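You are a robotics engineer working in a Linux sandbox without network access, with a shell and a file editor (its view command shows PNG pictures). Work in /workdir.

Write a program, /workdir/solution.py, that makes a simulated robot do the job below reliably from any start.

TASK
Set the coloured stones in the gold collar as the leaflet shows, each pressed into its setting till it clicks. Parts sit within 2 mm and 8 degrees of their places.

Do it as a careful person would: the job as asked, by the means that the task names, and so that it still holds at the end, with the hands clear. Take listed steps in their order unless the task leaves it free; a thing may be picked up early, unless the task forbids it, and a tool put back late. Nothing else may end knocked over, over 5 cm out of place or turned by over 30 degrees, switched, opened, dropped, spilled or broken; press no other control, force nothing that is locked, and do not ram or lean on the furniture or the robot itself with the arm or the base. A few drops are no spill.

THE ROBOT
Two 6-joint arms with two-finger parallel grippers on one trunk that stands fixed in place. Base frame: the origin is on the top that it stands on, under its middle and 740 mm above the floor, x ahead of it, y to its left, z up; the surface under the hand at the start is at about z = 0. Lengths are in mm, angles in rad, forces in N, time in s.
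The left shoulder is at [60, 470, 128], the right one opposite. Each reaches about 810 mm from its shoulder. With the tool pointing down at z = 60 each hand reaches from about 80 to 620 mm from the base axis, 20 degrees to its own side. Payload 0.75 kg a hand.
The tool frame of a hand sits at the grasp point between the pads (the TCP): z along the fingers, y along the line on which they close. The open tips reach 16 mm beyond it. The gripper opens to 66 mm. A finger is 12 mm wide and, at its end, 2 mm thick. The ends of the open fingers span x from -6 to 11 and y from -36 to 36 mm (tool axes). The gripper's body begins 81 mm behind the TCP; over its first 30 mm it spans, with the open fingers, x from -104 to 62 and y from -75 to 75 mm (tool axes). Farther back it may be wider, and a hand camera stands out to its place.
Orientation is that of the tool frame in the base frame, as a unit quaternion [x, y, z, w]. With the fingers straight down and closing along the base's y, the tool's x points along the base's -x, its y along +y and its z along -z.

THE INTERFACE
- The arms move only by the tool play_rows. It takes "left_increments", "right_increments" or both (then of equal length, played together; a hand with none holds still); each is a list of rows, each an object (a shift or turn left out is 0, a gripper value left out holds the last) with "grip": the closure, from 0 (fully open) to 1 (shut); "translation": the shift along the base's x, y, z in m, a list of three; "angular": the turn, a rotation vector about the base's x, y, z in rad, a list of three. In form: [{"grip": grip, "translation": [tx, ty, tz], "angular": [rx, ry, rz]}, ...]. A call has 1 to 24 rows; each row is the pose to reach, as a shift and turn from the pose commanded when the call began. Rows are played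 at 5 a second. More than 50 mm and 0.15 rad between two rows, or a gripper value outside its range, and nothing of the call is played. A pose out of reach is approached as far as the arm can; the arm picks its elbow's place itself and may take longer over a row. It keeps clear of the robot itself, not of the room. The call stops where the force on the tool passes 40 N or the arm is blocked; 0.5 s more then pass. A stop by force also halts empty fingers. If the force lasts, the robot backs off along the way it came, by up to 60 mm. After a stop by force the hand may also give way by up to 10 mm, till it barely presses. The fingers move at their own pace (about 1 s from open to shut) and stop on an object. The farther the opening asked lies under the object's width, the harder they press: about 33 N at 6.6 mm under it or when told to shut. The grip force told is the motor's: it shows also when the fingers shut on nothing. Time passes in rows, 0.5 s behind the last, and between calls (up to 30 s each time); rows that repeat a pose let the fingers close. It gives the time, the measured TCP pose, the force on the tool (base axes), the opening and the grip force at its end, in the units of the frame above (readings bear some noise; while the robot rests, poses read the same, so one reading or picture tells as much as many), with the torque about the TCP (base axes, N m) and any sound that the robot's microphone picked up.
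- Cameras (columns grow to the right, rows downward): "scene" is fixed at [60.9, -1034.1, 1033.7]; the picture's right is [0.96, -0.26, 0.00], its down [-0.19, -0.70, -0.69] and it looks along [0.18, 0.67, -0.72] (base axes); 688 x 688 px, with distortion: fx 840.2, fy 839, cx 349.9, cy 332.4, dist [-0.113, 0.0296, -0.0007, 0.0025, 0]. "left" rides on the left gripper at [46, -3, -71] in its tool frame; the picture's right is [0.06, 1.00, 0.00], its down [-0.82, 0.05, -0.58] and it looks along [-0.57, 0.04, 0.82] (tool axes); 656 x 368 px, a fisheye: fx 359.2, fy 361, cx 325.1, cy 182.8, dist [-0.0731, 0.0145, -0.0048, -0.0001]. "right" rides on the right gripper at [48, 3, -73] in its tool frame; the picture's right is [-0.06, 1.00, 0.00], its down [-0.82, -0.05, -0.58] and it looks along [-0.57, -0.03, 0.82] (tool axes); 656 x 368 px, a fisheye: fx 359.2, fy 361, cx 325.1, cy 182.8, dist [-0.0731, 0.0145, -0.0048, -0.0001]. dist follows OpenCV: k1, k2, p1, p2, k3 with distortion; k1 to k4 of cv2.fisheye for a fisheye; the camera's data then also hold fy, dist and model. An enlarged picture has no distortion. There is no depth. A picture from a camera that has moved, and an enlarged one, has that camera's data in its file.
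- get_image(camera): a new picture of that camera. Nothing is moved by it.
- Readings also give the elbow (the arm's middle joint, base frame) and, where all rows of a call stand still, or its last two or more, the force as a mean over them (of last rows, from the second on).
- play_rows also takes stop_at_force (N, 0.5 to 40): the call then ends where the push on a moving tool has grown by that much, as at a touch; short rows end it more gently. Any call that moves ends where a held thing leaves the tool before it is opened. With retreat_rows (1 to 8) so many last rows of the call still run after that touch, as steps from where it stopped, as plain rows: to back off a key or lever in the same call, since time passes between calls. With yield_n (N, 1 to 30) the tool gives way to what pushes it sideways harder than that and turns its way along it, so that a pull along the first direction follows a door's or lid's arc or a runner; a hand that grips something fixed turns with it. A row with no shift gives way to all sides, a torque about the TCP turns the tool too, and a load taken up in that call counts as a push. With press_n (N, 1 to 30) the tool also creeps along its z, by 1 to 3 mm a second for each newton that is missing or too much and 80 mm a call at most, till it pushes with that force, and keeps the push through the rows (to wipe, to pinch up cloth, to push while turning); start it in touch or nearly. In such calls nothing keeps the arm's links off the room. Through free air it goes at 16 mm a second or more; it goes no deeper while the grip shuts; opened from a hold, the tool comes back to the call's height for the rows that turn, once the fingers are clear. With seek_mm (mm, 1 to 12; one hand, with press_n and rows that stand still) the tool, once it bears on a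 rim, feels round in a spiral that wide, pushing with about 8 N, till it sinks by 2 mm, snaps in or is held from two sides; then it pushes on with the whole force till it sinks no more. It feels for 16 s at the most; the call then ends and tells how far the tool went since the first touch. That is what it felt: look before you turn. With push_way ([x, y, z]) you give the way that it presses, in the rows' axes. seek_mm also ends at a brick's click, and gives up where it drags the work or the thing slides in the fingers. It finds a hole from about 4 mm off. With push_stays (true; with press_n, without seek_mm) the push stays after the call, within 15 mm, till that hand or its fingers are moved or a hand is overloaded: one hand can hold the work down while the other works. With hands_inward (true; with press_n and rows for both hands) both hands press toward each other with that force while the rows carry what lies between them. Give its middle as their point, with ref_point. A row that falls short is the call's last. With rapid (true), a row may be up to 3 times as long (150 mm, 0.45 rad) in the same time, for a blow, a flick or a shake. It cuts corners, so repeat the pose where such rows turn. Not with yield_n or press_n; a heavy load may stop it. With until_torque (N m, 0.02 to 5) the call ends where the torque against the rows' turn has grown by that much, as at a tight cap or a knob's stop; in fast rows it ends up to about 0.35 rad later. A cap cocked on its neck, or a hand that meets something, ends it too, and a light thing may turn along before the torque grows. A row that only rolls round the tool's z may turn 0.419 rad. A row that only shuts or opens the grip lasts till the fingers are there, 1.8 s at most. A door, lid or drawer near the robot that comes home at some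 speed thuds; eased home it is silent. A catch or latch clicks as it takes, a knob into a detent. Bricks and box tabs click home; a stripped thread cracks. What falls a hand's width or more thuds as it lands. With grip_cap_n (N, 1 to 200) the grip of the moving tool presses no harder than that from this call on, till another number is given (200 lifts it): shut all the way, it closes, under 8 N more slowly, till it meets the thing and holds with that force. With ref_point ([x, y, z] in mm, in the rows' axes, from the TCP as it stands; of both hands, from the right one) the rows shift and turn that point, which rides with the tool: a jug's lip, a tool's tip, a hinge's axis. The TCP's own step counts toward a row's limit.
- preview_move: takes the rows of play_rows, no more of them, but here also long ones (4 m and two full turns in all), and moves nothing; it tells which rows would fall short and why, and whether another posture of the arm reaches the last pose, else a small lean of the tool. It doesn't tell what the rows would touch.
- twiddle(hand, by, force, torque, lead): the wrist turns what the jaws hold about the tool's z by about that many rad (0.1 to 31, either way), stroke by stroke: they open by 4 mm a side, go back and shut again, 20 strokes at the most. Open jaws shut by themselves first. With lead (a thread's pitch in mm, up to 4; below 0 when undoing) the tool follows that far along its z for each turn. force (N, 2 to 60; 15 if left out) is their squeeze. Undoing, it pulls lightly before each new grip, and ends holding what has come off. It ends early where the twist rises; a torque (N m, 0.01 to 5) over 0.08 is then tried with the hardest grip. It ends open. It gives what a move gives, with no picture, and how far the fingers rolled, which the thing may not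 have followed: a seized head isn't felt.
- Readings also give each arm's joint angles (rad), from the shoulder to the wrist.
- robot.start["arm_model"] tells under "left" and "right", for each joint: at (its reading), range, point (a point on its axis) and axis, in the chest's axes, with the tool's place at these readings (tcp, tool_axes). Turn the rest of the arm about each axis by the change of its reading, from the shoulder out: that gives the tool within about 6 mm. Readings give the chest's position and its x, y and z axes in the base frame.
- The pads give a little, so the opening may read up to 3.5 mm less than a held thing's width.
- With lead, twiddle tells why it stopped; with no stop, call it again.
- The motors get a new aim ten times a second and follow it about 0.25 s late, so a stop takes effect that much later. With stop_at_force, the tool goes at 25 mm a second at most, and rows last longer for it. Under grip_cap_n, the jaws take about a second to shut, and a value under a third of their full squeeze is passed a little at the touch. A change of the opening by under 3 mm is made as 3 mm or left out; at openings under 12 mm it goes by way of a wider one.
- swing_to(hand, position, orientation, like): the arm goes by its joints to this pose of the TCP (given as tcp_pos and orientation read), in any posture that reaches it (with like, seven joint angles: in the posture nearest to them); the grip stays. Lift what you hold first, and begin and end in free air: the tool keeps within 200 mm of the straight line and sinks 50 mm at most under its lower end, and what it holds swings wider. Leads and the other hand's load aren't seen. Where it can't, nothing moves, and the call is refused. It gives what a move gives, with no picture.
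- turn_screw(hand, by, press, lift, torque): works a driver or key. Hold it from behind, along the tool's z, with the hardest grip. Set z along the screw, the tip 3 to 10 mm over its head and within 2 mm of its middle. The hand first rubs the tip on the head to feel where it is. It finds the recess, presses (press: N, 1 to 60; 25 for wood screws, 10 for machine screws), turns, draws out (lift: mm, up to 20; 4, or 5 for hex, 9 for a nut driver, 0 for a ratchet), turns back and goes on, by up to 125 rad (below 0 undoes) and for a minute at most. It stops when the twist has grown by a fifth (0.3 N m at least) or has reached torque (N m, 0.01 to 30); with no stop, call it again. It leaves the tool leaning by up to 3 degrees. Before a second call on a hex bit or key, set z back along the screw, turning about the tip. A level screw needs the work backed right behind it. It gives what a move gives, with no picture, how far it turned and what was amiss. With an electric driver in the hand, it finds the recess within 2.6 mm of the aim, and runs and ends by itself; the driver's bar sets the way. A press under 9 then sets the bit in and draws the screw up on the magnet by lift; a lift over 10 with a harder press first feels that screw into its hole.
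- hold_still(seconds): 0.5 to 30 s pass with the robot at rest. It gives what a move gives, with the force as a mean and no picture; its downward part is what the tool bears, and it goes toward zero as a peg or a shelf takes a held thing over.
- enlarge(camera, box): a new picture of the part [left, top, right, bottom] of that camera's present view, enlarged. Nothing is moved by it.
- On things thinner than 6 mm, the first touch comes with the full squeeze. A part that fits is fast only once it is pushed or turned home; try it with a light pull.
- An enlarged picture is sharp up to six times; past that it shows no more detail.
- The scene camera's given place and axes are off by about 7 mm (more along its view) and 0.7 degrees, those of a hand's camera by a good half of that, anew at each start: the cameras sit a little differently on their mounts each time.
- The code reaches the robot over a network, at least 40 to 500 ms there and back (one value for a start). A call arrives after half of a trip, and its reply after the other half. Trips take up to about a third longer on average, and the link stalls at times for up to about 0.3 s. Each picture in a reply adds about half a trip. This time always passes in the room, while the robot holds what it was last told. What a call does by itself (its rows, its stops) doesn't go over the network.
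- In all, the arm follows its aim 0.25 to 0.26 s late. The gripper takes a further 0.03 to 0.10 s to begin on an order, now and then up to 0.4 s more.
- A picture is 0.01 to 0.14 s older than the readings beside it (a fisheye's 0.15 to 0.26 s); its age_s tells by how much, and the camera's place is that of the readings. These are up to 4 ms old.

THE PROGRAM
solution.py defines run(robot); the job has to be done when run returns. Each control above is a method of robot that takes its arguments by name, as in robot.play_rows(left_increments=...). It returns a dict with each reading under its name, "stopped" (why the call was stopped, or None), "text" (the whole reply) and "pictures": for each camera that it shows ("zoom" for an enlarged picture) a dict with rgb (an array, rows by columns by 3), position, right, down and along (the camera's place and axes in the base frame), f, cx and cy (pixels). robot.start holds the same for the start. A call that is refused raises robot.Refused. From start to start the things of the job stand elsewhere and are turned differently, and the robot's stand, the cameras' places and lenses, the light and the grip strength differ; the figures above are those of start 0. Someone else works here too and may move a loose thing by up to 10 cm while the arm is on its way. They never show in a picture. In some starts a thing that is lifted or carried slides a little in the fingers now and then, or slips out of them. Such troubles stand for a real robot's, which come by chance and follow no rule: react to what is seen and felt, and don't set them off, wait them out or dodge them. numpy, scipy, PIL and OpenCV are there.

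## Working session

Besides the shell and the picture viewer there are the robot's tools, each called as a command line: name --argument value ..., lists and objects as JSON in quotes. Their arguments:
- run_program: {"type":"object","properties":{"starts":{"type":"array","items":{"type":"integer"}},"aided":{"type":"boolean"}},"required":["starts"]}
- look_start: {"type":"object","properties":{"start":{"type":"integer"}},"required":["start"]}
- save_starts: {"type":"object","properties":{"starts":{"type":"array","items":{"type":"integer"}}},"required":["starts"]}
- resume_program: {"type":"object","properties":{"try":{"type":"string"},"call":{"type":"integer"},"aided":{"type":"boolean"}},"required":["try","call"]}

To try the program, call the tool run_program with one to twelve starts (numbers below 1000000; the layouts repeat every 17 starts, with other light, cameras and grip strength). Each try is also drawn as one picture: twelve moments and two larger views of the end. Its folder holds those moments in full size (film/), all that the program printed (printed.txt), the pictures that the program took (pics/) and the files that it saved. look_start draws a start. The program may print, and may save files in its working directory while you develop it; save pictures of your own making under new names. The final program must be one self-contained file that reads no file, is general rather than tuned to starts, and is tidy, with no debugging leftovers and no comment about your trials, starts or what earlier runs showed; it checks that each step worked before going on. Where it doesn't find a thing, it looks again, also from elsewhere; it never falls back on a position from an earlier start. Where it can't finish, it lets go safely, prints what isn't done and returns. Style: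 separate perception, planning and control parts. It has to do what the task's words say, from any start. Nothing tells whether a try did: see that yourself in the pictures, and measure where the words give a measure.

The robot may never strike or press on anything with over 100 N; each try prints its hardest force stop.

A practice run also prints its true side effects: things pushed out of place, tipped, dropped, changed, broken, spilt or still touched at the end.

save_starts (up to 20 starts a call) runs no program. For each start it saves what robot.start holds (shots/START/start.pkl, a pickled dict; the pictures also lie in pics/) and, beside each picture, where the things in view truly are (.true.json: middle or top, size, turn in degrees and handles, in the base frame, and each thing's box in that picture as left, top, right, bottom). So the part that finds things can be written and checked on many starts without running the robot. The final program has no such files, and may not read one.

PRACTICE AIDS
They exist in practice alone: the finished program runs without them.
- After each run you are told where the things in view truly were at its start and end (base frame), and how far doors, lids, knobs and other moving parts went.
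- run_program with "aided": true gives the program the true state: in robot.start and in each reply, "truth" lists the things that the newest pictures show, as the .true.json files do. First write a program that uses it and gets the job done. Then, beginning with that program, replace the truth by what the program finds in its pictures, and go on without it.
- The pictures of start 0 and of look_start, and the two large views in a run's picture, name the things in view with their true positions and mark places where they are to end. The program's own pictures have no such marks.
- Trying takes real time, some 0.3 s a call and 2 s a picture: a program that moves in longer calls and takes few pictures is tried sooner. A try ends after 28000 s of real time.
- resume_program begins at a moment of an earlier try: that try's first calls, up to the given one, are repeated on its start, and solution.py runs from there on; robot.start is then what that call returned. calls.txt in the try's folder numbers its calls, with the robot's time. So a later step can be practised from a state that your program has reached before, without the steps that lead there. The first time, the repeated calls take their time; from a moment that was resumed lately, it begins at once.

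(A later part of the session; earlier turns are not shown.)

```bash
cd /workdir && cat build.sh && wc -l src/*.py && cat src/0_head.py src/a_geometry.py src/b_things.py
```

```text
#!/bin/bash
# usage: build.sh [extra dev files]
cd /workdir; out=""
for f in src/*.py "$@"; do out="$out$(cat $f)"$'\n\n\n'; done
printf '%s\n' "$(printf '%s' "$out")" > solution.py
   12 src/0_head.py
   95 src/a_geometry.py
  132 src/b_things.py
  448 src/c_perception.py
   94 src/d_planning.py
  140 src/e_arm.py
  178 src/f_motion.py
  348 src/g_job.py
 1447 total
"""Set the coloured stones in the gold collar, in the leaflet's order."""

from contextlib import contextmanager
from copy import copy
from dataclasses import dataclass
from functools import cached_property

import cv2
import numpy as np
from scipy.ndimage import map_coordinates
from scipy.optimize import least_squares
from scipy.spatial.transform import Rotation
# ---------------------------------------------------------------------------
# Geometry (mm, rad; poses are 4 x 4 matrices)
# ---------------------------------------------------------------------------

DOWN = np.diag([-1.0, 1.0, -1.0])


def rotation(vector):
    return cv2.Rodrigues(np.asarray(vector, float).reshape(3))[0]


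def rotation_vector(matrix):
    return Rotation.from_matrix(matrix).as_rotvec()


def orthonormal(matrix):
    u, _, vt = np.linalg.svd(np.asarray(matrix, float))
    return u @ vt


def pose(position=(0, 0, 0), axes=None):
    result = np.eye(4)
    result[:3, 3] = position
    if axes is not None:
        result[:3, :3] = axes
    return result


def level_pose(position, yaw):
    return pose(position, rotation([0, 0, yaw]))


def down_pose(position, yaw, lean=0.0):
    """Fingers down. At yaw 0 the hand's camera looks along the base's x; lean points them that way."""
    return pose(position, rotation([0, 0, yaw]) @ DOWN @ rotation([0, -lean, 0]))


def step_pose(step):
    return pose(step[:3], rotation(step[3:]))


def raised(frame, height):
    return pose([0, 0, height]) @ frame


def backed(frame, height):
    """The frame drawn back along its z till it is that much higher."""
    return frame @ pose([0, 0, height / frame[2, 2]])


def inverse(frame):
    return pose(-frame[:3, :3].T @ frame[:3, 3], frame[:3, :3].T)


def transform(frame, points):
    return np.asarray(points, float) @ frame[:3, :3].T + frame[:3, 3]


def difference(goal, frame):
    """Shift and turn, in base axes, that take frame to goal."""
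    return np.r_[goal[:3, 3] - frame[:3, 3], rotation_vector(goal[:3, :3] @ frame[:3, :3].T)]


def shifted(frame, step):
    return pose(frame[:3, 3] + step[:3], rotation(step[3:]) @ frame[:3, :3])


def yaw_of(frame):
    return np.arctan2(-frame[0, 1], frame[1, 1])


def tilt_of(frame):
    return np.arccos(np.clip(frame[2, 2], -1, 1))


def wrap(angle, period=2 * np.pi):
    return (angle + period / 2) % period - period / 2


def unit(vectors):
    return vectors / (np.linalg.norm(vectors, axis=-1, keepdims=True) + 1e-12)


def heading(angle):
    return np.array([np.cos(angle), np.sin(angle)])


def distance(a, b):
    """Distance between two points, seen from above."""
    return float(np.hypot(a[0] - b[0], a[1] - b[1]))


def around(place, radius):
    """Six points on a ball round a place."""
    return np.asarray(place) + radius * np.vstack([np.eye(3), -np.eye(3)])
# ---------------------------------------------------------------------------
# The things of the job
# ---------------------------------------------------------------------------

STONE_HEIGHT = 12.0
STONE_WALL = 6.5
BEZEL_HEIGHT = 4.0
NECK_RADIUS = 60.0
TRAY_FLOOR = 4.0
BOARD_TOP = 18.0
COLLAR_TOP = 21.0
BOARD_CORNERS = np.array([[-140.0, -125.0], [68.0, 125.0]])
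BIB_MIDDLE = np.array([-85.0, 0.0, 0.0])


@dataclass(frozen=True)
class Shape:
    """A superellipse, long along its x; symmetry is the turn that maps it onto itself."""
    name: str
    half_length: float
    half_width: float
    power: float
    symmetry: float

    def outline(self, count, grow=0.0):
        angle = (np.arange(count) + 0.5) * 2 * np.pi / count
        c, s = np.cos(angle), np.sin(angle)
        radius = (np.abs(c / (self.half_length + grow)) ** self.power
                  + np.abs(s / (self.half_width + grow)) ** self.power) ** (-1 / self.power)
        return np.c_[radius * c, radius * s]

    @cached_property
    def body(self):
        """Points on a stone of this shape: a straight wall under a dome, foot at z = 0."""
        dome = np.radians([0, 12, 25, 40, 55, 70, 85])
        rings = [(1.0, 0.0)] + [(np.cos(a), STONE_WALL + (STONE_HEIGHT - STONE_WALL) * np.sin(a))
                                for a in dome]
        return np.vstack([np.c_[scale * self.outline(72), np.full(72, z)] for scale, z in rings])


ROUND = Shape("round", 8.2, 8.2, 2.0, 0.0)
SQUARE = Shape("square", 8.05, 8.05, 4.6, np.pi / 2)
OVAL = Shape("oval", 12.75, 9.2, 2.0, np.pi)

# The leaflet's steps: colour, shape, distance from the neck's middle, angles from the bib's middle.
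LEAFLET = (
    ("white", ROUND, 75.0, (-66, 66)),
    ("green", SQUARE, 75.0, (-44, 44)),
    ("yellow", ROUND, 75.0, (-22, 22)),
    ("red", SQUARE, 75.0, (0,)),
    ("blue", OVAL, 104.0, (-55, 55)),
    ("teal", OVAL, 104.0, (-33, 33)),
    ("red", OVAL, 104.0, (-11, 11)),
)


def collar_point(radius, angle):
    """The collar's frame: origin in the neck's middle at plate height, the bib toward -x."""
    return np.stack([-radius * np.cos(angle), radius * np.sin(angle), 0 * angle], axis=-1)


def collar_radius(angle):
    """Distance of the plate's outer edge from the neck's middle."""
    degrees = np.abs(np.degrees(angle))
    scallops = 122 - 2 * np.cos(2 * np.pi * degrees / 22)
    taper = np.interp(degrees, [60, 66, 69, 72, 75, 78, 81, 90],
                      [121.7, 114.5, 109.46, 103.27, 96.7, 90.14, 83.94, 68])
    return np.where(degrees < 60, scallops, taper)


def floor_height(collar, place):
    """Height of what lies under a place: the collar's plate, its board or a tray."""
    local = transform(inverse(collar), [place[0], place[1], COLLAR_TOP])[:2]
    angle = np.arctan2(local[1], -local[0])
    if abs(angle) < np.pi / 2 and NECK_RADIUS < np.hypot(*local) < collar_radius(angle):
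        return COLLAR_TOP
    on_board = ((BOARD_CORNERS[0] < local) & (local < BOARD_CORNERS[1])).all()
    return BOARD_TOP if on_board else TRAY_FLOOR


@dataclass(eq=False)
class Stone:
    colour: str
    shape: Shape
    frame: np.ndarray
    misfit: float = 0.0

    @property
    def place(self):
        return transform(self.frame, [0, 0, STONE_HEIGHT / 2])

    @property
    def kind(self):
        return self.colour, self.shape

    def frame_like(self, other):
        """Of the frames that describe this stone equally well, the one turned most like other."""
        between = inverse(self.frame) @ other
        turn = np.arctan2(between[1, 0] - between[0, 1], between[0, 0] + between[1, 1])
        if self.shape.symmetry:
            turn -= wrap(turn, self.shape.symmetry)
        return self.frame @ level_pose((0, 0, 0), turn)

    def width(self, grip=np.eye(4)):
        """Its extent along the line on which the fingers close."""
        return np.ptp(transform(inverse(grip) @ self.frame, self.shape.body)[:, 1])

    def __str__(self):
        return f"{self.colour} {self.shape.name} stone"


@dataclass(eq=False)
class Setting:
    colour: str
    shape: Shape
    radius: float
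    angle: float
    filled: bool = False
    clicked: bool = False
    misses: int = 0

    @property
    def kind(self):
        return self.colour, self.shape

    @property
    def local(self):
        """The seated stone's frame in the collar's frame."""
        return level_pose(collar_point(self.radius, np.float64(self.angle)), -self.angle)

    def __str__(self):
        return f"{self.colour} {self.shape.name} stone at {np.degrees(self.angle):+.0f} degrees"
```

```bash
cd /workdir && cat src/c_perception.py
```

```text
# ---------------------------------------------------------------------------
# Perception
# ---------------------------------------------------------------------------

class View:
    """A picture with its lens. given is the camera's pose as the robot tells it."""

    def __init__(self, picture):
        self.rgb = np.asarray(picture["rgb"])[..., :3].astype(np.float32)
        axes = np.array([picture["right"], picture["down"], picture["along"]]).T
        self.given = pose(picture["position"], orthonormal(axes))
        self.camera = self.given
        self.focal = np.array([picture["f"], picture.get("fy", picture["f"])], float)
        self.centre = np.array([picture["cx"], picture["cy"]], float) - 0.5
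        self.size = np.array(self.rgb.shape[1::-1])
        self.model = picture.get("model")
        self.dist = np.asarray(picture.get("dist", []), float)

    def project(self, points):
        """Pixels of points that are given in the camera's frame."""
        flat = points[..., :2] / np.maximum(points[..., 2:], 1e-3)
        if self.model == "fisheye":
            radius = np.linalg.norm(flat, axis=-1, keepdims=True) + 1e-12
            angle = np.arctan(radius)
            bend = 1 + sum(k * angle ** (2 * i + 2) for i, k in enumerate(self.dist[:4]))
            flat = flat * angle * bend / radius
        elif self.dist.any():
            k1, k2, p1, p2, k3 = self.dist
            x, y = flat[..., 0], flat[..., 1]
            r2 = np.minimum(x * x + y * y, 1.5)
            bend = 1 + k1 * r2 + k2 * r2 ** 2 + k3 * r2 ** 3
            flat = np.stack([x * bend + 2 * p1 * x * y + p2 * (r2 + 2 * x * x),
                             y * bend + p1 * (r2 + 2 * y * y) + 2 * p2 * x * y], axis=-1)
        return flat * self.focal + self.centre

    def pixels(self, points):
        """Pixels of points that are given in the base frame."""
        return self.project(transform(inverse(self.camera), points))

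    def on_plane(self, pixel, height):
        """The point at this height that a pixel of an undistorted picture shows."""
        ray = self.camera[:3, :3] @ np.r_[(pixel - self.centre) / self.focal, 1]
        return self.camera[:3, 3] + ray * (height - self.camera[2, 3]) / min(ray[2], -1e-3)

    def shows(self, pixels, margin=3):
        return ((pixels > margin) & (pixels < self.size - 1 - margin)).all(axis=-1)

    def box_around(self, points):
        """A square part of the picture that holds these points, as far as it can."""
        pixels = self.pixels(points)
        low, high = pixels.min(axis=0), pixels.max(axis=0)
        side = int(np.clip((high - low).max(), self.size[0] / 6, self.size.min()))
        corner = np.clip((low + high - side) / 2, 0, self.size - side).astype(int)
        return [int(value) for value in (*corner, *(corner + side))]

    def from_above(self, middle, half_size, height, step):
        """The plane at this height as a map (rows along x, columns along y), and its points."""
        span = np.arange(-half_size, half_size + step / 2, step)
        x, y = np.meshgrid(middle[0] + span, middle[1] + span, indexing="ij")
        points = np.stack([x, y, np.full_like(x, height)], axis=-1)
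        pixels = np.clip(self.pixels(points), -10, 5000).astype(np.float32)
        return cv2.remap(self.rgb, pixels[..., 0], pixels[..., 1], cv2.INTER_LINEAR), points


def smooth(image, sigma=0.8):
    return cv2.GaussianBlur(np.ascontiguousarray(image, np.float32), (0, 0), sigma)


def sample(image, pixels):
    return map_coordinates(image, [pixels[..., 1], pixels[..., 0]], order=1, mode="nearest")


def image_normals(view, to_camera, points, tangents, outward):
    """Unit normals, in the picture, of edges with these tangents."""
    pixels = view.project(transform(to_camera, points))
    along = unit(view.project(transform(to_camera, points + 0.1 * tangents)) - pixels)
    normals = np.c_[-along[:, 1], along[:, 0]]
    beside = view.project(transform(to_camera, points + 0.1 * outward)) - pixels
    return normals * np.sign((beside * normals).sum(axis=1, keepdims=True))


def falling_edges(image, pixels, normals, width, least):
    """Where the image falls most steeply along each normal, and whether that is a clear edge."""
    offsets = np.arange(-width - 1, width + 1.01, 0.5)
    profiles = sample(image, pixels[:, None] + normals[:, None] * offsets[None, :, None])
    slope = -2 * np.gradient(profiles, axis=1)
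    peak = np.clip(slope.argmax(axis=1), 1, len(offsets) - 2)
    before, at, after = (slope[np.arange(len(peak)), peak + i] for i in (-1, 0, 1))
    offset = offsets[peak] + 0.25 * (before - after) / np.minimum(before - 2 * at + after, -1e-6)
    clear = (at > least) & (np.abs(offset) < width)
    return pixels + normals * np.where(clear, offset, 0)[:, None], clear


@dataclass
class Fit:
    frame: np.ndarray
    matched: int
    share: float
    covariance: np.ndarray


def fit_frame(view, start, spread, measure, widths, expected=None, pivot=(0, 0, 0)):
    """Fit a thing's frame to its edges in a picture.

    measure(to_camera, width) gives points on the thing's edges, their normals in the picture, the
    pixels at which the edges were found and which of them are clear. spread tells how far the
    frame may lie from expected: shifts of the pivot and turns about it, in base axes.
    """
    frame = start
    expected = start if expected is None else expected
    to_view = inverse(view.camera)
    at_pivot = pose(pivot)
    prior = np.diag(np.asarray(spread, float) ** -2.0)
    for width in widths:
        points, normals, found, clear = measure(to_view @ frame, width)
        total = len(points)
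        points, normals, found = points[clear], normals[clear], found[clear]
        scale = max(width / 5, 0.5)
        for _ in range(5):
            placed = transform(frame, points)
            seen = transform(to_view, placed)
            error = ((view.project(seen) - found) * normals).sum(axis=1)
            gain = normals * view.focal / seen[:, 2:]
            by_shift = np.c_[gain, -(gain * seen[:, :2]).sum(axis=1) / seen[:, 2]] @ to_view[:3, :3]
            jacobian = np.c_[by_shift, np.cross(placed - transform(frame, pivot), by_shift)]
            weight = 1 / (1 + (error / scale) ** 2) ** 2 / (2 * scale) ** 2
            information = jacobian.T @ (jacobian * weight[:, None]) + prior
            pull = prior @ difference(expected @ at_pivot, frame @ at_pivot)
            step = np.linalg.solve(information, pull - jacobian.T @ (weight * error))
            frame = shifted(frame @ at_pivot, step) @ inverse(at_pivot)
    matched = int((np.abs(error) < max(1.0, widths[-1] / 2.5)).sum())
    return Fit(frame, matched, matched / max(total, 1), np.linalg.inv(information))


# --- Fingers (the grip frame has the tool's axes and lies midway between the fingers' ends) ---

TIP_IN_TOOL = np.array([9.0, 0.0, 16.0])


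def finger_corners(opening, side, length):
    """Corners of a finger's outline as its hand's camera sees it, from the back round the end."""
    near = np.array([5.05, side * (opening + 0.25) / 2, 0])
    outer, far = near + [0, side * 1.45, 0], near - [10.1, 0, 0]
    return np.array([outer + length * np.array([0.203, side * 0.416, -1]), outer, near, far,
                     far + length * np.array([-0.173, 0, -1])])


def finger_mask(view, grip, opening):
    """The pixels that the fingers cover, with a margin."""
    mask = np.zeros(view.rgb.shape[:2], np.uint8)
    to_camera = inverse(view.camera) @ grip
    for side in (-1, 1):
        corners = finger_corners(opening, side, 60)
        closing = [corners[-1] + [0, side * 150, 0], corners[0] + [0, side * 150, 0]]
        outline = view.project(transform(to_camera, np.vstack([corners, closing])))
        cv2.fillPoly(mask, [np.clip(outline, -20000, 20000).astype(np.int32)], 1)
    size = 2 * int(0.008 * view.focal[0]) + 3
    return cv2.dilate(mask, np.ones((size, size), np.uint8))


def fit_fingers(view, grip, opening):
    """Find the grip frame near grip by the dark fingers' outlines."""
    points, tangents = [], []
    for side in (-1, 1):
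        corners = finger_corners(opening, side, 22)
        for a, b, count in zip(corners, corners[1:], (24, 2, 16, 24)):
            points.append(a + (b - a) * np.linspace(0, 1, count + 2)[1:-1, None])
            tangents.append(np.tile(side * unit(b - a), (count, 1)))
    points, tangents = np.vstack(points), np.vstack(tangents)
    darkness = -np.log(smooth(view.rgb.max(axis=2)) + 30)

    def outline(to_camera):
        pixels = view.project(transform(to_camera, points))
        along = unit(view.project(transform(to_camera, points + 0.1 * tangents)) - pixels)
        return pixels, np.c_[-along[:, 1], along[:, 0]]

    def measure(to_camera, width):
        pixels, normals = outline(to_camera)
        found, clear = falling_edges(darkness, pixels, normals, width, 0.04)
        return points, normals, found, clear & view.shows(pixels)

    pixels, normals = outline(inverse(view.camera) @ grip)
    reach = np.arange(-0.14, 0.14, 0.005) * view.focal[0]
    shifts = np.stack(np.meshgrid(reach, reach), axis=-1).reshape(-1, 1, 2)
    contrast = (sample(darkness, pixels + shifts - 8 * normals)
                - sample(darkness, pixels + shifts + 8 * normals))
    shift = shifts[np.clip(contrast, -0.3, 0.3).mean(axis=1).argmax(), 0]
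    depth = (inverse(view.camera) @ grip)[2, 3]
    start = pose(view.camera[:3, :3] @ np.r_[shift * depth / view.focal, 0]) @ grip
    return fit_frame(view, start, [6, 6, 6, 0.003, 0.003, 0.007], measure, (20, 12, 6, 3, 3), grip)


# --- Collar ---

def goldness(rgb):
    red, green, blue = np.moveaxis(rgb, -1, 0)
    return np.clip(7 * ((np.minimum(red, 1.35 * green) - blue) / (rgb.sum(axis=-1) + 40) - 0.08), 0, 1)


def find_collar(view, middle, reach, yaws, glare=0.0):
    """The collar's rough frame, by matching its shape on a map of the view, and the match (0 to 1).

    glare is how much washed-out pixels count as gold.
    """
    step, half = 2.0, 140.0
    top, points = view.from_above(middle, reach + half, COLLAR_TOP, step)
    gold = np.maximum(goldness(top), glare * np.clip((top[..., 0] - 185) / 40, 0, 1)).astype(np.float32)
    span = np.arange(-half, half + 1, step)
    x, y = np.meshgrid(span, span, indexing="ij")
    radius = np.hypot(x, y)
    best = (-1.0, None)
    for yaw in yaws:
        angle = wrap(np.arctan2(y, -x) + yaw)
        edge = collar_radius(angle)
        plate = (np.abs(angle) < 1.45) & (radius > NECK_RADIUS) & (radius < edge)
        border = (np.abs(angle) < 1.45) & (radius > NECK_RADIUS - 25) & (radius < edge + 14) & ~plate
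        template = (plate / plate.sum() - border / border.sum()).astype(np.float32)
        _, score, _, (column, row) = cv2.minMaxLoc(cv2.matchTemplate(gold, template, cv2.TM_CCORR))
        if score > best[0]:
            best = (score, level_pose(points[row + len(span) // 2, column + len(span) // 2], yaw))
    return best[1], best[0]


def plate_edges():
    """Points, tangents and outward directions along the plate's outer and inner edge."""
    half = np.r_[np.arange(0.3, 59, 0.6), np.arange(67, 80, 0.5)]
    outer, inner = np.radians(np.r_[-half, half]), np.radians(np.arange(-80, 80.1, 1.2))
    rim, neck = collar_point(collar_radius(outer), outer), collar_point(NECK_RADIUS, inner)
    ahead = np.vstack([collar_point(collar_radius(outer + 1e-3), outer + 1e-3),
                       collar_point(NECK_RADIUS, inner + 1e-3)])
    points = np.vstack([rim, neck])
    return points, unit(ahead - points), unit(np.vstack([rim, -neck]))


def bezel_edges(settings):
    """Points, tangents and inward directions along the top of the bezels' chamfers."""
    parts = [(np.zeros((0, 3)),) * 3]
    for setting in settings:
        ring = setting.shape.outline(36, 0.9)
        points = transform(setting.local, np.c_[ring, np.full(len(ring), BEZEL_HEIGHT)])
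        parts.append((points, unit(np.roll(points, 1, axis=0) - np.roll(points, -1, axis=0)),
                      unit(points.mean(axis=0) - points)))
    return [np.vstack(part) for part in zip(*parts)]


def cover_stones(mask, view, frames_and_shapes):
    """Add to a mask the pixels that these stones cover, with a margin."""
    for frame, shape in frames_and_shapes:
        grown = (shape.body - [0, 0, 6]) * 1.2 + [0, 0, 6]
        pixels = np.clip(view.pixels(transform(frame, grown)), -20000, 20000)
        cv2.fillConvexPoly(mask, cv2.convexHull(pixels.astype(np.int32)), 1)


def fit_collar(view, start, spread, widths, hidden, empty_settings, pivot, expected=None):
    """Fit the collar's frame to the plate's outline and, once close, to the empty bezels."""
    plate = smooth(2 * view.rgb[..., 0] - view.rgb[..., 2], 0.7)
    shade = smooth(np.log(view.rgb[..., 1] + 10), 0.6)
    outline, bezels = plate_edges(), bezel_edges(empty_settings)

    def measure(to_camera, width):
        groups = [(outline, plate, 7.0, 0.45)] + [(bezels, shade, 0.04, 0.0)] * (width <= 4)
        parts = []
        for (points, tangents, outward), image, least, bloom in groups:
            normals = image_normals(view, to_camera, points, tangents, outward)
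            pixels = view.project(transform(to_camera, points))
            usable = view.shows(pixels) & (sample(hidden, pixels) == 0)
            pixels, normals = pixels[usable], normals[usable]
            found, clear = falling_edges(image, pixels, normals, width, least)
            clear &= sample(hidden, found) == 0
            parts.append((points[usable], normals, found - bloom * normals, clear))
        return [np.concatenate(part) for part in zip(*parts)]

    return fit_frame(view, start, spread, measure, widths, expected, pivot)


# --- Stones ---

HUES = {"red": (0, 16), "yellow": (54, 19), "green": (112, 32), "teal": (178, 20), "blue": (226, 22)}
TINTS = {"red": (1, -0.6, -0.4), "yellow": (0.5, 0.5, -1), "green": (-0.4, 1, -0.6),
         "teal": (-1, 0.5, 0.5), "blue": (-0.7, -0.3, 1), "white": (0.1, 0.1, 0.8)}

# The outline of a held stone makes it seem this much farther from the camera, and higher, than it is.
HELD_BIAS = np.array([0.55, 0.0, 0.7])


def hue_saturation_value(rgb):
    return np.moveaxis(cv2.cvtColor(smooth(rgb) / 255, cv2.COLOR_RGB2HSV), -1, 0)


def has_hue(hue, colour):
    middle, spread = HUES[colour]
    return np.abs(wrap(hue - middle, 360)) < spread


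def disc(size):
    return cv2.getStructuringElement(cv2.MORPH_ELLIPSE, (size, size))


def colour_masks(rgb):
    """Each colour with its pixels, without and with the glare on it; white at several levels of brightness."""
    hue, saturation, value = hue_saturation_value(rgb)
    for colour in HUES:
        deep = has_hue(hue, colour) & (saturation > 0.45) & (value > 0.12)
        pale = (has_hue(hue, colour) & (saturation > 0.28) & (value > 0.12)) | (value > 0.9)
        yield colour, pale & (cv2.dilate(deep.astype(np.uint8), disc(31)) > 0)
        yield colour, deep
    for level in np.geomspace(0.13, 0.92, 14):
        yield "white", (saturation < 0.25) & (value > level)


def stone_blobs(mask):
    """Middles of the stone-sized, rounded patches on a map with 1 mm to the pixel."""
    mask = cv2.morphologyEx(mask.astype(np.uint8), cv2.MORPH_CLOSE, disc(3))
    for contour in cv2.findContours(mask, cv2.RETR_CCOMP, cv2.CHAIN_APPROX_SIMPLE)[0]:
        if cv2.contourArea(contour) < 150:
            cv2.drawContours(mask, [contour], -1, 1, -1)
    mask = cv2.morphologyEx(mask, cv2.MORPH_OPEN, disc(5))
    for contour in cv2.findContours(mask, cv2.RETR_LIST, cv2.CHAIN_APPROX_SIMPLE)[0]:
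        hull = cv2.moments(cv2.convexHull(contour))
        area, radius = cv2.contourArea(contour), cv2.minEnclosingCircle(contour)[1]
        if 100 < hull["m00"] < 750 and area > 0.8 * hull["m00"] and area > 1.3 * radius ** 2:
            column, row = hull["m10"] / hull["m00"], hull["m01"] / hull["m00"]
            if mask[round(row), round(column)]:
                yield np.array([row, column])


def silhouette(view, to_camera, shape, count=64):
    """Evenly spaced points on a stone's outline in a picture, their pixels and outward normals."""
    pixels = view.project(transform(to_camera, shape.body))
    hull = cv2.convexHull(pixels.astype(np.float32), returnPoints=False)[:, 0]
    hull = np.r_[hull, hull[0]]
    length = np.r_[0, np.cumsum(np.linalg.norm(np.diff(pixels[hull], axis=0), axis=1))]
    stations = np.arange(count) * length[-1] / count
    points = np.stack([np.interp(stations, length, axis) for axis in shape.body[hull].T], axis=1)
    pixels = view.project(transform(to_camera, points))
    along = unit(np.roll(pixels, 1, axis=0) - np.roll(pixels, -1, axis=0))
    normals = np.c_[-along[:, 1], along[:, 0]]
    return points, pixels, normals * np.sign(((pixels - pixels.mean(axis=0)) * normals).sum())


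def tint_image(view, colour):
    return smooth(view.rgb @ np.array(TINTS[colour], np.float32), max(0.8, view.focal[0] / 1500))


def fit_stone(view, tint, shape, start, spread, search, hidden, expected=None):
    """Fit a stone's frame to its outline, which is sought up to search mm from that of start.

    The wall may be far darker than the dome, so the outermost edge is sought in a flattened image.
    """
    per_mm = view.focal[0] / (inverse(view.camera) @ start)[2, 3]
    widths = [max(mm * per_mm, 4.0) for mm in (search, search / 2, search / 4, 0.35, 0.3)]
    _, pixels, normals = silhouette(view, inverse(view.camera) @ start, shape)
    level = np.median(sample(tint, (pixels + pixels.mean(axis=0)) / 2))
    ground = np.median(sample(tint, pixels + 3.5 * per_mm * normals))
    contrast = max(level - ground, 25)
    flattened = np.minimum(tint, ground + 0.15 * contrast)

    def measure(to_camera, width):
        points, pixels, normals = silhouette(view, to_camera, shape)
        usable = view.shows(pixels) & (sample(hidden, pixels) == 0)
        points, pixels, normals = points[usable], pixels[usable], normals[usable]
        outermost, clear = falling_edges(flattened, pixels + normals, normals, width, 0.012 * contrast)
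        found, sharp = falling_edges(tint, outermost - normals, normals, 2.5, 0.012 * contrast)
        return points, normals, np.where(sharp[:, None], found, outermost), clear

    return fit_frame(view, start, spread, measure, widths, expected, (0, 0, STONE_HEIGHT / 2))


def fit_held_stone(view, stone, hidden):
    """The frame of a stone that may have slid or turned in the fingers, or None if it does not show."""
    tint, spread = tint_image(view, stone.colour), [2, 2, 2, 0.004, 0.004, 0.1]
    turns = (0, -0.2, 0.2, -0.4, 0.4) if stone.shape.symmetry else (0,)
    fits = [fit_stone(view, tint, stone.shape, stone.frame @ level_pose((shift, 0, 0), turn), spread, 2.5, hidden)
            for shift in (0, -3, 3) for turn in turns]
    fit = max(fits, key=lambda fit: fit.matched)
    return fit.frame @ pose(-HELD_BIAS) if fit.share >= 0.5 and fit.matched >= 16 else None


def stone_patches(view, collar, middle, half_size):
    """Colour and place of each patch near middle that could be a stone."""
    top, points = view.from_above(middle, half_size, floor_height(collar, middle) + STONE_HEIGHT / 2, 1.0)
    eye, unseen, patches = view.camera[:3, 3], ~view.shows(view.pixels(points), 1), []
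    for colour, mask in colour_masks(top):
        for blob in stone_blobs(mask | unseen):
            ray = points[0, 0] + [*blob, 0] - eye
            for floor in (COLLAR_TOP, BOARD_TOP, TRAY_FLOOR):
                place = eye + ray * (floor + STONE_HEIGHT / 2 - eye[2]) / ray[2]
                if floor_height(collar, place) >= floor:
                    break
            if all(name != colour or distance(place, other) > 2.5 for name, other in patches):
                patches.append((colour, place))
    return patches


def spotted(view, frame, shape, hidden):
    """Whether there are dark spots on the dome, as on a painted look-alike."""
    rings = np.vstack([scale * shape.outline(48) for scale in np.linspace(0.15, 0.65, 7)])
    pixels = view.pixels(transform(frame, np.c_[rings, np.full(len(rings), STONE_HEIGHT - 1)]))
    values = sample(view.rgb.max(axis=2), pixels[sample(hidden, pixels) == 0])
    return not len(values) or np.mean(values < 0.6 * np.median(values)) > 0.05


def colour_within(view, frame, shape, hidden):
    """The colour inside a stone's outline, told from the part that glare has washed out least."""
    outline = silhouette(view, inverse(view.camera) @ frame, shape)[1]
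    middle = outline.mean(axis=0)
    pixels = np.vstack([middle + scale * (outline - middle) for scale in (0.3, 0.5, 0.65, 0.8, 0.88)])
    pixels = pixels[view.shows(pixels) & (sample(hidden, pixels) == 0)].round().astype(int)
    if not len(pixels):
        return None
    hue, saturation, _ = hue_saturation_value(view.rgb)[:, pixels[:, 1], pixels[:, 0]]
    if np.percentile(saturation, 80) < 0.22:
        return "white"
    deepest = hue[saturation >= max(np.percentile(saturation, 60), 0.45)]
    votes = {colour: has_hue(deepest, colour).sum() for colour in HUES}
    return next((colour for colour, count in votes.items() if count > 0.2 * len(pixels)), None)


def recognise(view, colour, place, hidden):
    """The upright stone of this colour that shows at place, or None if there is none."""
    tint, ray = tint_image(view, colour), place - view.camera[:3, 3]
    doubt = 0.04 * np.linalg.norm(ray)
    spread = [doubt, doubt, doubt, 0.004, 0.004, 0.4]
    fits = []
    for above, search in ((0, 2.5), (-2, 1.2), (0.5, 1.2), (3, 1.2)):
        foot = place + ray * above / ray[2] - [0, 0, STONE_HEIGHT / 2 + above]
        fits += [(fit_stone(view, tint, shape, level_pose(foot, yaw), spread, search, hidden), shape)
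                 for name, shape, _, _ in LEAFLET if name == colour
                 for yaw in np.arange(0, shape.symmetry + 0.01, 0.53)]
        fit, shape = max(fits, key=lambda pair: pair[0].matched)
        if fit.share > 0.9:
            break
    if (fit.share < 0.65 or fit.matched < 32 or colour_within(view, fit.frame, shape, hidden) != colour
            or spotted(view, fit.frame, shape, hidden)):
        return None
    return Stone(colour, shape, fit.frame, 1 - fit.share)


def obstacles_around(view, stone, hidden):
    """Points near a stone where something stands out from the floor."""
    own = hidden.copy()
    cover_stones(own, view, [(stone.frame, stone.shape)])
    top, points = view.from_above(stone.place, 30, stone.place[2], 1.0)
    pixels = view.pixels(points)
    usable = view.shows(pixels) & (sample(own, pixels) == 0)
    floor = np.median(top[usable], axis=0)
    stands_out = (top > 1.5 * floor + 12).any(axis=2) & usable
    return points[cv2.morphologyEx(stands_out.astype(np.uint8), cv2.MORPH_OPEN, np.ones((2, 2))) > 0]
```

```bash
cd /workdir && cat src/d_planning.py src/e_arm.py src/f_motion.py
```

```text
# ---------------------------------------------------------------------------
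# Planning
# ---------------------------------------------------------------------------

GRIP_HEIGHT = 5.0
CARRY_HEIGHT = COLLAR_TOP + STONE_HEIGHT + 9
PASSING_LEAN = 0.2
HAND_CORNERS = np.array([[-113.0, -75.0], [80.0, 75.0]])
HAND_HEIGHT = 97.0
MAST_RADIUS = 45.0
NUDGES = ((0, 0), (0, 0), (0, 0), (0.7, 0), (-0.7, 0), (0, 0.7), (0, -0.7))


@dataclass
class Grasp:
    grip: np.ndarray
    hold: np.ndarray
    opening: float


def crowding(collar, grip):
    """How far the hand's body would reach toward the robot's mast or the leaflet behind the board."""
    body = grip @ pose([0, 0, -HAND_HEIGHT])
    mast = transform(inverse(body), [0, 0, body[2, 3]])[:2]
    gap = np.linalg.norm(mast - np.clip(mast, *HAND_CORNERS))
    corners = [[x, y, 0] for x in HAND_CORNERS[:, 0] for y in HAND_CORNERS[:, 1]]
    behind = (transform(inverse(collar) @ body, corners) @ [1, 0, -0.2]).max() - BOARD_CORNERS[1, 0]
    return max(MAST_RADIUS + 25 - gap, 0) + max(behind - 50, 0)


def cheapest(arm, collar, options):
    """Of (cost, grip frame) options the reachable frame with the least cost and crowding, or None."""
    ranked = sorted(options, key=lambda option: option[0] + crowding(collar, option[1]))
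    return next((grip for _, grip in ranked if arm.reaches(grip)), None)


def plan_parking(arm):
    return down_pose([arm.shoulder[0] + 240, arm.shoulder[1], 190], 0.0)


def plan_view(arm, collar, target, height, yaw):
    """A grip frame this far above target from which the camera sees it, best along yaw."""
    options = []
    for turn in np.radians(np.arange(-180, 180, 15)):
        for slant in np.radians([16, 24, 32, 40, 47, 53]):
            place = target[:2] + (40 - (height + 89) * np.tan(slant)) * heading(yaw + turn)
            if distance(place, arm.shoulder) < arm.REACH:
                cost = 30 * abs(turn) + 30 * abs(slant - 0.5)
                options.append((cost, down_pose([*place, target[2] + height], yaw + turn)))
    return cheapest(arm, collar, options)


def plan_grasp(arm, collar, stone, obstacles, best_yaw, lean):
    """A grasp that is clear of obstacles; by the stone's narrow sides where the arm can."""
    def room(grip):
        local = transform(inverse(level_pose(stone.place, yaw_of(grip))), obstacles)
        return np.abs(local[np.abs(local[:, 0]) < 8, 1]).min(initial=40) - stone.width(grip) / 2

    first, step = (yaw_of(stone.frame), np.pi / 2) if stone.shape.symmetry else (best_yaw, np.pi / 12)
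    options = []
    for yaw in first + np.arange(0, 6.28, step):
        grip = down_pose(stone.place, yaw, lean) @ pose([0, 0, STONE_HEIGHT / 2 - GRIP_HEIGHT])
        wide = stone.width(grip) - 2 * stone.shape.half_width
        options.append((6 * max(11 - room(grip), 0) + 4 * abs(wrap(yaw - best_yaw)) + 6 * wide, grip))
    grip = cheapest(arm, collar, options)
    if grip is None:
        raise Setback(f"the {stone} is out of the {arm.side} arm's reach")
    hold = inverse(grip) @ stone.frame_like(grip @ pose(axes=DOWN))
    return Grasp(grip, hold, stone.width(grip) + np.clip(2 * (room(grip) - 4), 6, 11))


def plan_rest(arm, collar, stones):
    """A frame for the held stone on the board's free corner, which both arms reach."""
    side = -np.sign(collar[1, 3])
    spots = [transform(collar, [x, side * y, BOARD_TOP - COLLAR_TOP])
             for x, y in ((-112, 102), (-124, 76), (-86, 110))]
    options = []
    for rank, spot in enumerate(spots):
        gap = min([distance(stone.place, spot) for stone in stones], default=100)
        for turn in np.radians(np.arange(-180, 180, 20)):
            grip = level_pose(spot, yaw_of(arm.grip @ arm.load.frame) + turn) @ inverse(arm.load.frame)
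            stretch = distance(backed(grip, 180)[:3, 3], arm.shoulder) - (arm.REACH - 50)
            options.append((20 * rank + 10 * max(32 - gap, 0) + 4 * abs(turn) + max(stretch, 0), grip))
    grip = cheapest(arm, collar, options)
    if grip is None:
        raise Setback(f"the {arm.side} arm reaches no free place on the board")
    return grip @ arm.load.frame


def search_places(collar):
    """Where to look for stones: beside the board, then all over the bench."""
    beside = [(-40, -260), (-40, 260)]
    elsewhere = [(x, y) for y in (-240, 240, -70, 70, -390, 390) for x in (-140, 50)]
    return [transform(collar, [x, y, TRAY_FLOOR - COLLAR_TOP]) for x, y in beside + elsewhere]
# ---------------------------------------------------------------------------
# Control
# ---------------------------------------------------------------------------

class Setback(Exception):
    """A step did not work out."""


@contextmanager
def reported():
    """Print a setback and go on."""
    try:
        yield
    except Setback as setback:
        print(setback)


class Kinematics:
    """An arm's chain of joints, from the robot's model of it."""

    def __init__(self, start, side):
        model = start["arm_model"][side]
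        self.used = [i for i, axis in enumerate(model["axis"]) if np.linalg.norm(axis) > 0.5]
        chest = pose(start["chest position"], orthonormal(np.array(start["chest axes"]).T))
        self.home = np.array(model["at"], float)[self.used]
        self.limits = np.array(model["range"], float)[self.used]
        self.points = transform(chest, np.array(model["point"])[self.used])
        self.axes = unit(np.array(model["axis"], float)[self.used]) @ chest[:3, :3].T
        self.tool = chest @ pose(model["tcp"], orthonormal(np.array(model["tool_axes"]).T))

    def forward(self, joints, offset=np.eye(4)):
        """The frame that lies at offset from the tool, and its Jacobian."""
        moved, axes, points = np.eye(4), [], []
        for axis, point, turn in zip(self.axes, self.points, joints - self.home):
            axes.append(moved[:3, :3] @ axis)
            points.append(transform(moved, point))
            turned = rotation(axis * turn)
            moved = moved @ pose(point - turned @ point, turned)
        frame = moved @ self.tool @ offset
        axes = np.array(axes)
        return frame, np.vstack([np.cross(axes, frame[:3, 3] - points).T, axes.T])


def solve_joints(forward, goal, joints):
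    """Joint angles near joints for which forward gives goal, and the distance that remains."""
    weight = np.r_[1, 1, 1, 200, 200, 200]
    for _ in range(60):
        frame, jacobian = forward(joints)
        error, jacobian = weight * difference(goal, frame), weight[:, None] * jacobian
        if np.abs(error).max() < 0.005:
            break
        step = np.linalg.solve(jacobian.T @ jacobian + 4 * np.eye(6), jacobian.T @ error)
        joints = joints + step * min(1, 0.3 / np.abs(step).max())
    return joints, float(np.linalg.norm(error))


class Calibration:
    """How an arm's true grip frame and camera follow from its joint readings.

    The errors are: the joints' zeros (6), the arm's place (3), the camera's turn (3) and shift
    (3) on the hand, and the sag of shoulder and elbow per 100 mm of lever (2).
    """

    SPREAD = np.r_[0.02, 0.02, 0.02, 0.04, 0.04, 0.05, 20, 20, 12, [0.008] * 3, [5] * 3, 0.002, 0.002]

    def __init__(self, kinematics, given_camera):
        self.kinematics = kinematics
        self.mount = inverse(kinematics.tool) @ given_camera
        self.grip_in_camera = inverse(self.mount) @ pose(TIP_IN_TOOL)
        self.errors = np.zeros(len(self.SPREAD))
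        self.sightings = []

    def joints_of(self, given_camera, near):
        return solve_joints(lambda q: self.kinematics.forward(q, self.mount), given_camera, near)[0]

    def forward(self, joints, offset, errors=None):
        """The true frame that lies at offset from the camera, and its Jacobian."""
        errors = self.errors if errors is None else errors
        levers = self.kinematics.forward(joints)[1][2, 1:3]
        joints = joints + errors[:6] + np.r_[0, -levers / 100 * errors[15:], 0, 0, 0]
        mount = self.mount @ step_pose(np.r_[errors[12:15], errors[9:12]])
        frame, jacobian = self.kinematics.forward(joints, mount @ offset)
        return pose(errors[6:9]) @ frame, jacobian

    def camera(self, joints):
        return self.forward(joints, np.eye(4))[0]

    def add(self, joints, point, seen):
        """Take in that the frame at offset point from the camera truly lay at seen."""
        self.sightings.append((joints, point, seen))
        noise = np.r_[0.6, 0.6, 0.6, 0.004, 0.004, 0.004]

        def residuals(errors):
            misses = [difference(seen, self.forward(joints, point, errors)[0]) / noise
                      for joints, point, seen in self.sightings]
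            return np.concatenate(misses + [errors / self.SPREAD])

        self.errors = least_squares(residuals, self.errors, x_scale=self.SPREAD, loss="soft_l1",
                                    f_scale=3, max_nfev=12).x


class Lag:
    """How far an arm's soft joints come to rest from their aims, learnt from every move.

    Its terms are: a shift of the commanded pose (3) and, for each joint, an offset, the sag per
    100 mm of lever, the play that friction gives it, and the play's growth per 100 mm of lever.
    """

    GUESS = np.r_[np.zeros(9), 0, 5, 4, 0, 0, 0, 2, 13, 10, 5, 5.5, 2, 0, 1.6, 0, 0, 0, 0] / 1000
    SPREAD = np.r_[10, 10, 20, np.r_[[8] * 6, 0, 3, 3, 0, 0, 0, 2, 5, 4, 2, 2, 2, 0, 1, 0, 0, 0, 0] / 1000]
    DRIFT = np.r_[0.3, 0.3, 0.3, [0.001] * 6, np.zeros(18)]

    def __init__(self, kinematics, joints):
        self.kinematics = kinematics
        self.values, self.covariance = self.GUESS, np.diag(self.SPREAD ** 2)
        self.learn(joints, joints, np.zeros(6), np.ones(6, bool), 0.01)

    def terms(self, joints, directions):
        jacobian = self.kinematics.forward(joints)[1]
        levers = -jacobian[2] / 100
        return np.hstack([np.linalg.pinv(jacobian)[:, :3], np.eye(6), np.diag(levers),
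                          -np.diag(directions), -np.diag(directions * levers)])

    def aim(self, joints, directions=np.zeros(6)):
        """The aim that brings joints here when they move in these directions; 0 is amid the play."""
        return joints - self.terms(joints, directions) @ self.values

    def learn(self, aim, joints, directions, moved, noise=0.003):
        terms = self.terms(joints, directions)[moved]
        surprise = (joints - aim)[moved] - terms @ self.values
        covariance = self.covariance + np.diag(self.DRIFT ** 2)
        expected = terms @ covariance @ terms.T + noise ** 2 * np.eye(len(terms))
        gain = covariance @ terms.T @ np.linalg.inv(expected)
        most = 3 * np.sqrt(np.diag(expected))
        self.values = self.values + gain @ np.clip(surprise, -most, most)
        self.covariance = covariance - gain @ terms @ covariance

    def doubt_command(self):
        """After a call that ended early, the commanded pose is known only roughly."""
        self.covariance = self.covariance + np.diag(np.r_[[15.0 ** 2] * 3, [0.005 ** 2] * 6, np.zeros(18)])
SHOULDER = np.eye(6)[1]


class Arm:
    """One arm with its camera, steered joint by joint and by where its grip frame truly is."""

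    STIFFNESS = np.array([45, 330, 280, 10, 40, 10]) * 1e3
    SHAKE = (0.02, -0.016, 0.012, -0.009, 0.006, -0.004, 0.0)
    FULL_OPENING = 66.0
    REACH = 585.0

    def __init__(self, robot, side):
        self.robot, self.side = robot, side
        self.lens = View(robot.start["pictures"][side])
        self.kinematics = Kinematics(robot.start, side)
        self.calibration = Calibration(self.kinematics, self.lens.given)
        self.load, self.clicked = None, False
        self.read(robot.start)
        self.aim, self.lag = self.joints, Lag(self.kinematics, self.joints)

    def read(self, reply):
        def reading(name):
            return np.array(reply[f"{self.side}_{name}"], float)

        tool = pose(reading("tcp_pos"), Rotation.from_quat(reading("orientation")).as_matrix())
        near = reading("joint angles")[self.kinematics.used]
        self.joints = solve_joints(self.kinematics.forward, tool, near)[0]
        self.opening, self.push = float(reading("opening")), float(reading("contact_force")[2])
        self.clicked |= any(word in str(reply.get("heard")) for word in ("snap", "click"))

    def forward(self, joints, offset=np.eye(4)):
        """The true frame that lies at offset from the grip frame, and its Jacobian."""
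        return self.calibration.forward(joints, self.calibration.grip_in_camera @ offset)

    @property
    def shoulder(self):
        return self.kinematics.points[1] + self.calibration.errors[6:9]

    @property
    def grip(self):
        return self.forward(self.joints)[0]

    def posture(self, goal):
        """Joint angles that put the grip frame at goal, or None where it is out of reach."""
        bearing = np.arctan2(*(goal[:3, 3] - self.shoulder)[1::-1])
        base, roll = np.sign(self.kinematics.axes[[0, 5], 2]) * [bearing, wrap(yaw_of(goal) - bearing)]
        guess = np.array([base, 0.2, 1.7, 0, 1.2, roll])
        joints, miss = solve_joints(self.forward, goal, guess)
        low, high = self.kinematics.limits.T
        return joints if miss < 0.5 and (low + 0.08 < joints).all() and (joints < high - 0.08).all() else None

    def reaches(self, goal):
        """Whether the grip frame gets to goal from above without the arm meeting the robot's body."""
        above, below = self.posture(raised(goal, 40)), self.posture(raised(goal, -8))
        if above is None or below is None:
            return False
        path = [*np.linspace(self.joints, above, 6)[1:], below]
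        reply = self.robot.preview_move(**self.rows([self.lag.aim(joints) for joints in path]))
        return "fall short" not in reply["text"]

    def hidden(self, view):
        return finger_mask(view, self.grip, self.opening)

    def look(self, points=None):
        """A picture from the hand's camera: the whole view, or enlarged round these points."""
        if points is None:
            picture = self.robot.get_image(camera=self.side)["pictures"][self.side]
        else:
            self.lens.camera = self.calibration.camera(self.joints)
            box = self.lens.box_around(points)
            picture = self.robot.enlarge(camera=self.side, box=box)["pictures"]["zoom"]
        view = View(picture)
        self.joints = self.calibration.joints_of(view.given, self.joints)
        view.camera = self.calibration.camera(self.joints)
        return view

    def rows(self, aims, opening=None):
        """The joints' aims as the rows of a call."""
        origin = self.kinematics.forward(self.aim)[0]
        steps = [difference(self.kinematics.forward(aim)[0], origin) for aim in aims]
        rows = [{"translation": (step[:3] / 1000).tolist(), "angular": step[3:].tolist()} for step in steps]
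        if opening is not None:
            rows[0]["grip"] = float(np.clip(1 - opening / self.FULL_OPENING, 0, 1))
        return {f"{self.side}_increments": rows}

    def play(self, aims, opening=None):
        for first in range(0, len(aims), 24):
            chunk = aims[first:first + 24]
            try:
                reply = self.robot.play_rows(**self.rows(chunk, opening))
            except self.robot.Refused as refusal:
                raise Setback(f"the {self.side} arm's move was refused: {refusal}") from refusal
            self.read(reply)
            self.aim = chunk[-1]
            if reply["stopped"] or "out of reach" in reply["text"]:
                self.aim = self.lag.aim(self.joints)
                self.lag.doubt_command()
                raise Setback(f"the {self.side} arm was stopped: {reply['stopped'] or 'out of reach'}")

    def move(self, goal, opening=None, stride=30.0):
        """Take the grip frame to goal, its height changing evenly on the way."""
        end = self.posture(goal)
        if end is None:
            raise Setback(f"a place is out of the {self.side} arm's reach")
        start, height = self.joints, self.grip[2, 3]
        tools = [self.kinematics.forward(joints)[0] for joints in np.linspace(start, end, 9)]
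        steps = np.array([difference(*pair) for pair in zip(tools[1:], tools)])
        count = int(8 * max(np.linalg.norm(steps[:, :3], axis=1).max() / stride,
                            np.linalg.norm(steps[:, 3:], axis=1).max() / 0.115)) + 1
        path = [start]
        for share in np.arange(1, count + 1) / count:
            joints = start + share * (end - start)
            frame = self.forward(joints)[0]
            frame[2, 3] = height + share * (goal[2, 3] - height)
            path.append(solve_joints(self.forward, frame, joints)[0])
        directions = np.clip(np.diff(path, axis=0) / 0.001, -1, 1)
        aims = [self.lag.aim(*pair) for pair in zip(path[1:], directions)]
        self.play([self.lag.aim(start, directions[0]), *aims, aims[-1], self.lag.aim(end)], opening)
        moved = (np.abs(directions[-1]) == 1) & ((self.joints - start) * directions[-1] > 0.005)
        self.lag.learn(aims[-1], self.joints, directions[-1], moved)

    def set_opening(self, opening):
        self.play([self.aim] * 3, opening)

    def rise(self, height):
        """Go up till the grip frame is at least this high: straight up, as far as the arm reaches."""
        grip = self.grip
        if grip[2, 3] < height - 3:
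            inward = unit(self.shoulder[:2] - grip[:2, 3])
            goals = [pose([*(inward * pull), height - grip[2, 3]]) @ grip for pull in (0, 8, 20, 40)]
            self.move(next((goal for goal in goals if self.posture(goal) is not None), goals[0]))

    def approach(self, goal, height, offset=np.eye(4), tolerance=0.8):
        """Take the frame at offset to this height, from where the shoulder alone lowers it to goal."""
        joints = self.posture(goal @ inverse(offset))
        if joints is None:
            raise Setback(f"a place is out of the {self.side} arm's reach")
        self.move(self.forward(joints + height * SHOULDER / self.forward(joints)[1][2, 1])[0])
        self.line_up(goal[:3, 3], offset, tolerance)

    def line_up(self, target, offset, tolerance):
        """Trim the wrist till the shoulder alone would lower the frame at offset onto target.

        A fading shake leaves a joint in the middle of its play, where it then stays.
        """
        bias = np.zeros(6)
        for _ in range(12):
            frame, jacobian = self.forward(self.joints, offset)
            way = jacobian[:3, 1] / jacobian[2, 1]
            miss = target - frame[:3, 3] - way * (target[2] - frame[2, 3])
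            if np.linalg.norm(miss) < tolerance:
                return
            change = np.r_[0, 0, 0, np.linalg.solve(jacobian[:2, 3:5], miss[:2]), 0]
            trimmed = np.abs(change) > 0.001
            end = self.joints + change
            aim = np.where(trimmed, self.lag.aim(end) - bias, self.aim)
            self.play([aim + trimmed * swing for swing in self.SHAKE])
            bias += 0.6 * trimmed * (self.joints - end)

    def lower(self, depth):
        """Let the shoulder alone lower the hand by depth, or till it rests on something."""
        per_mm = SHOULDER / -self.forward(self.joints)[1][2, 1]
        aim = np.where(SHOULDER, self.lag.aim(self.joints, SHOULDER), self.aim)
        self.play([aim + per_mm * depth * share for share in (0.1, 0.4, 0.7, 1, 1)])

    def press(self, most):
        """Press straight down ever harder, till a click is heard or the force is most; then ease off."""
        resting = self.aim
        per_newton = -self.forward(self.joints)[1][2] / self.STIFFNESS
        for force in np.arange(5, most + 1, 4):
            if self.clicked or self.push > most - 4:
                break
            self.play([resting + force * per_newton] * 2)
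        self.play([resting])

    def holds(self):
        """Whether the shut fingers stand as far apart as their load is wide."""
        return self.load is not None and -4.5 < self.opening - self.load.width() < 1.5
```

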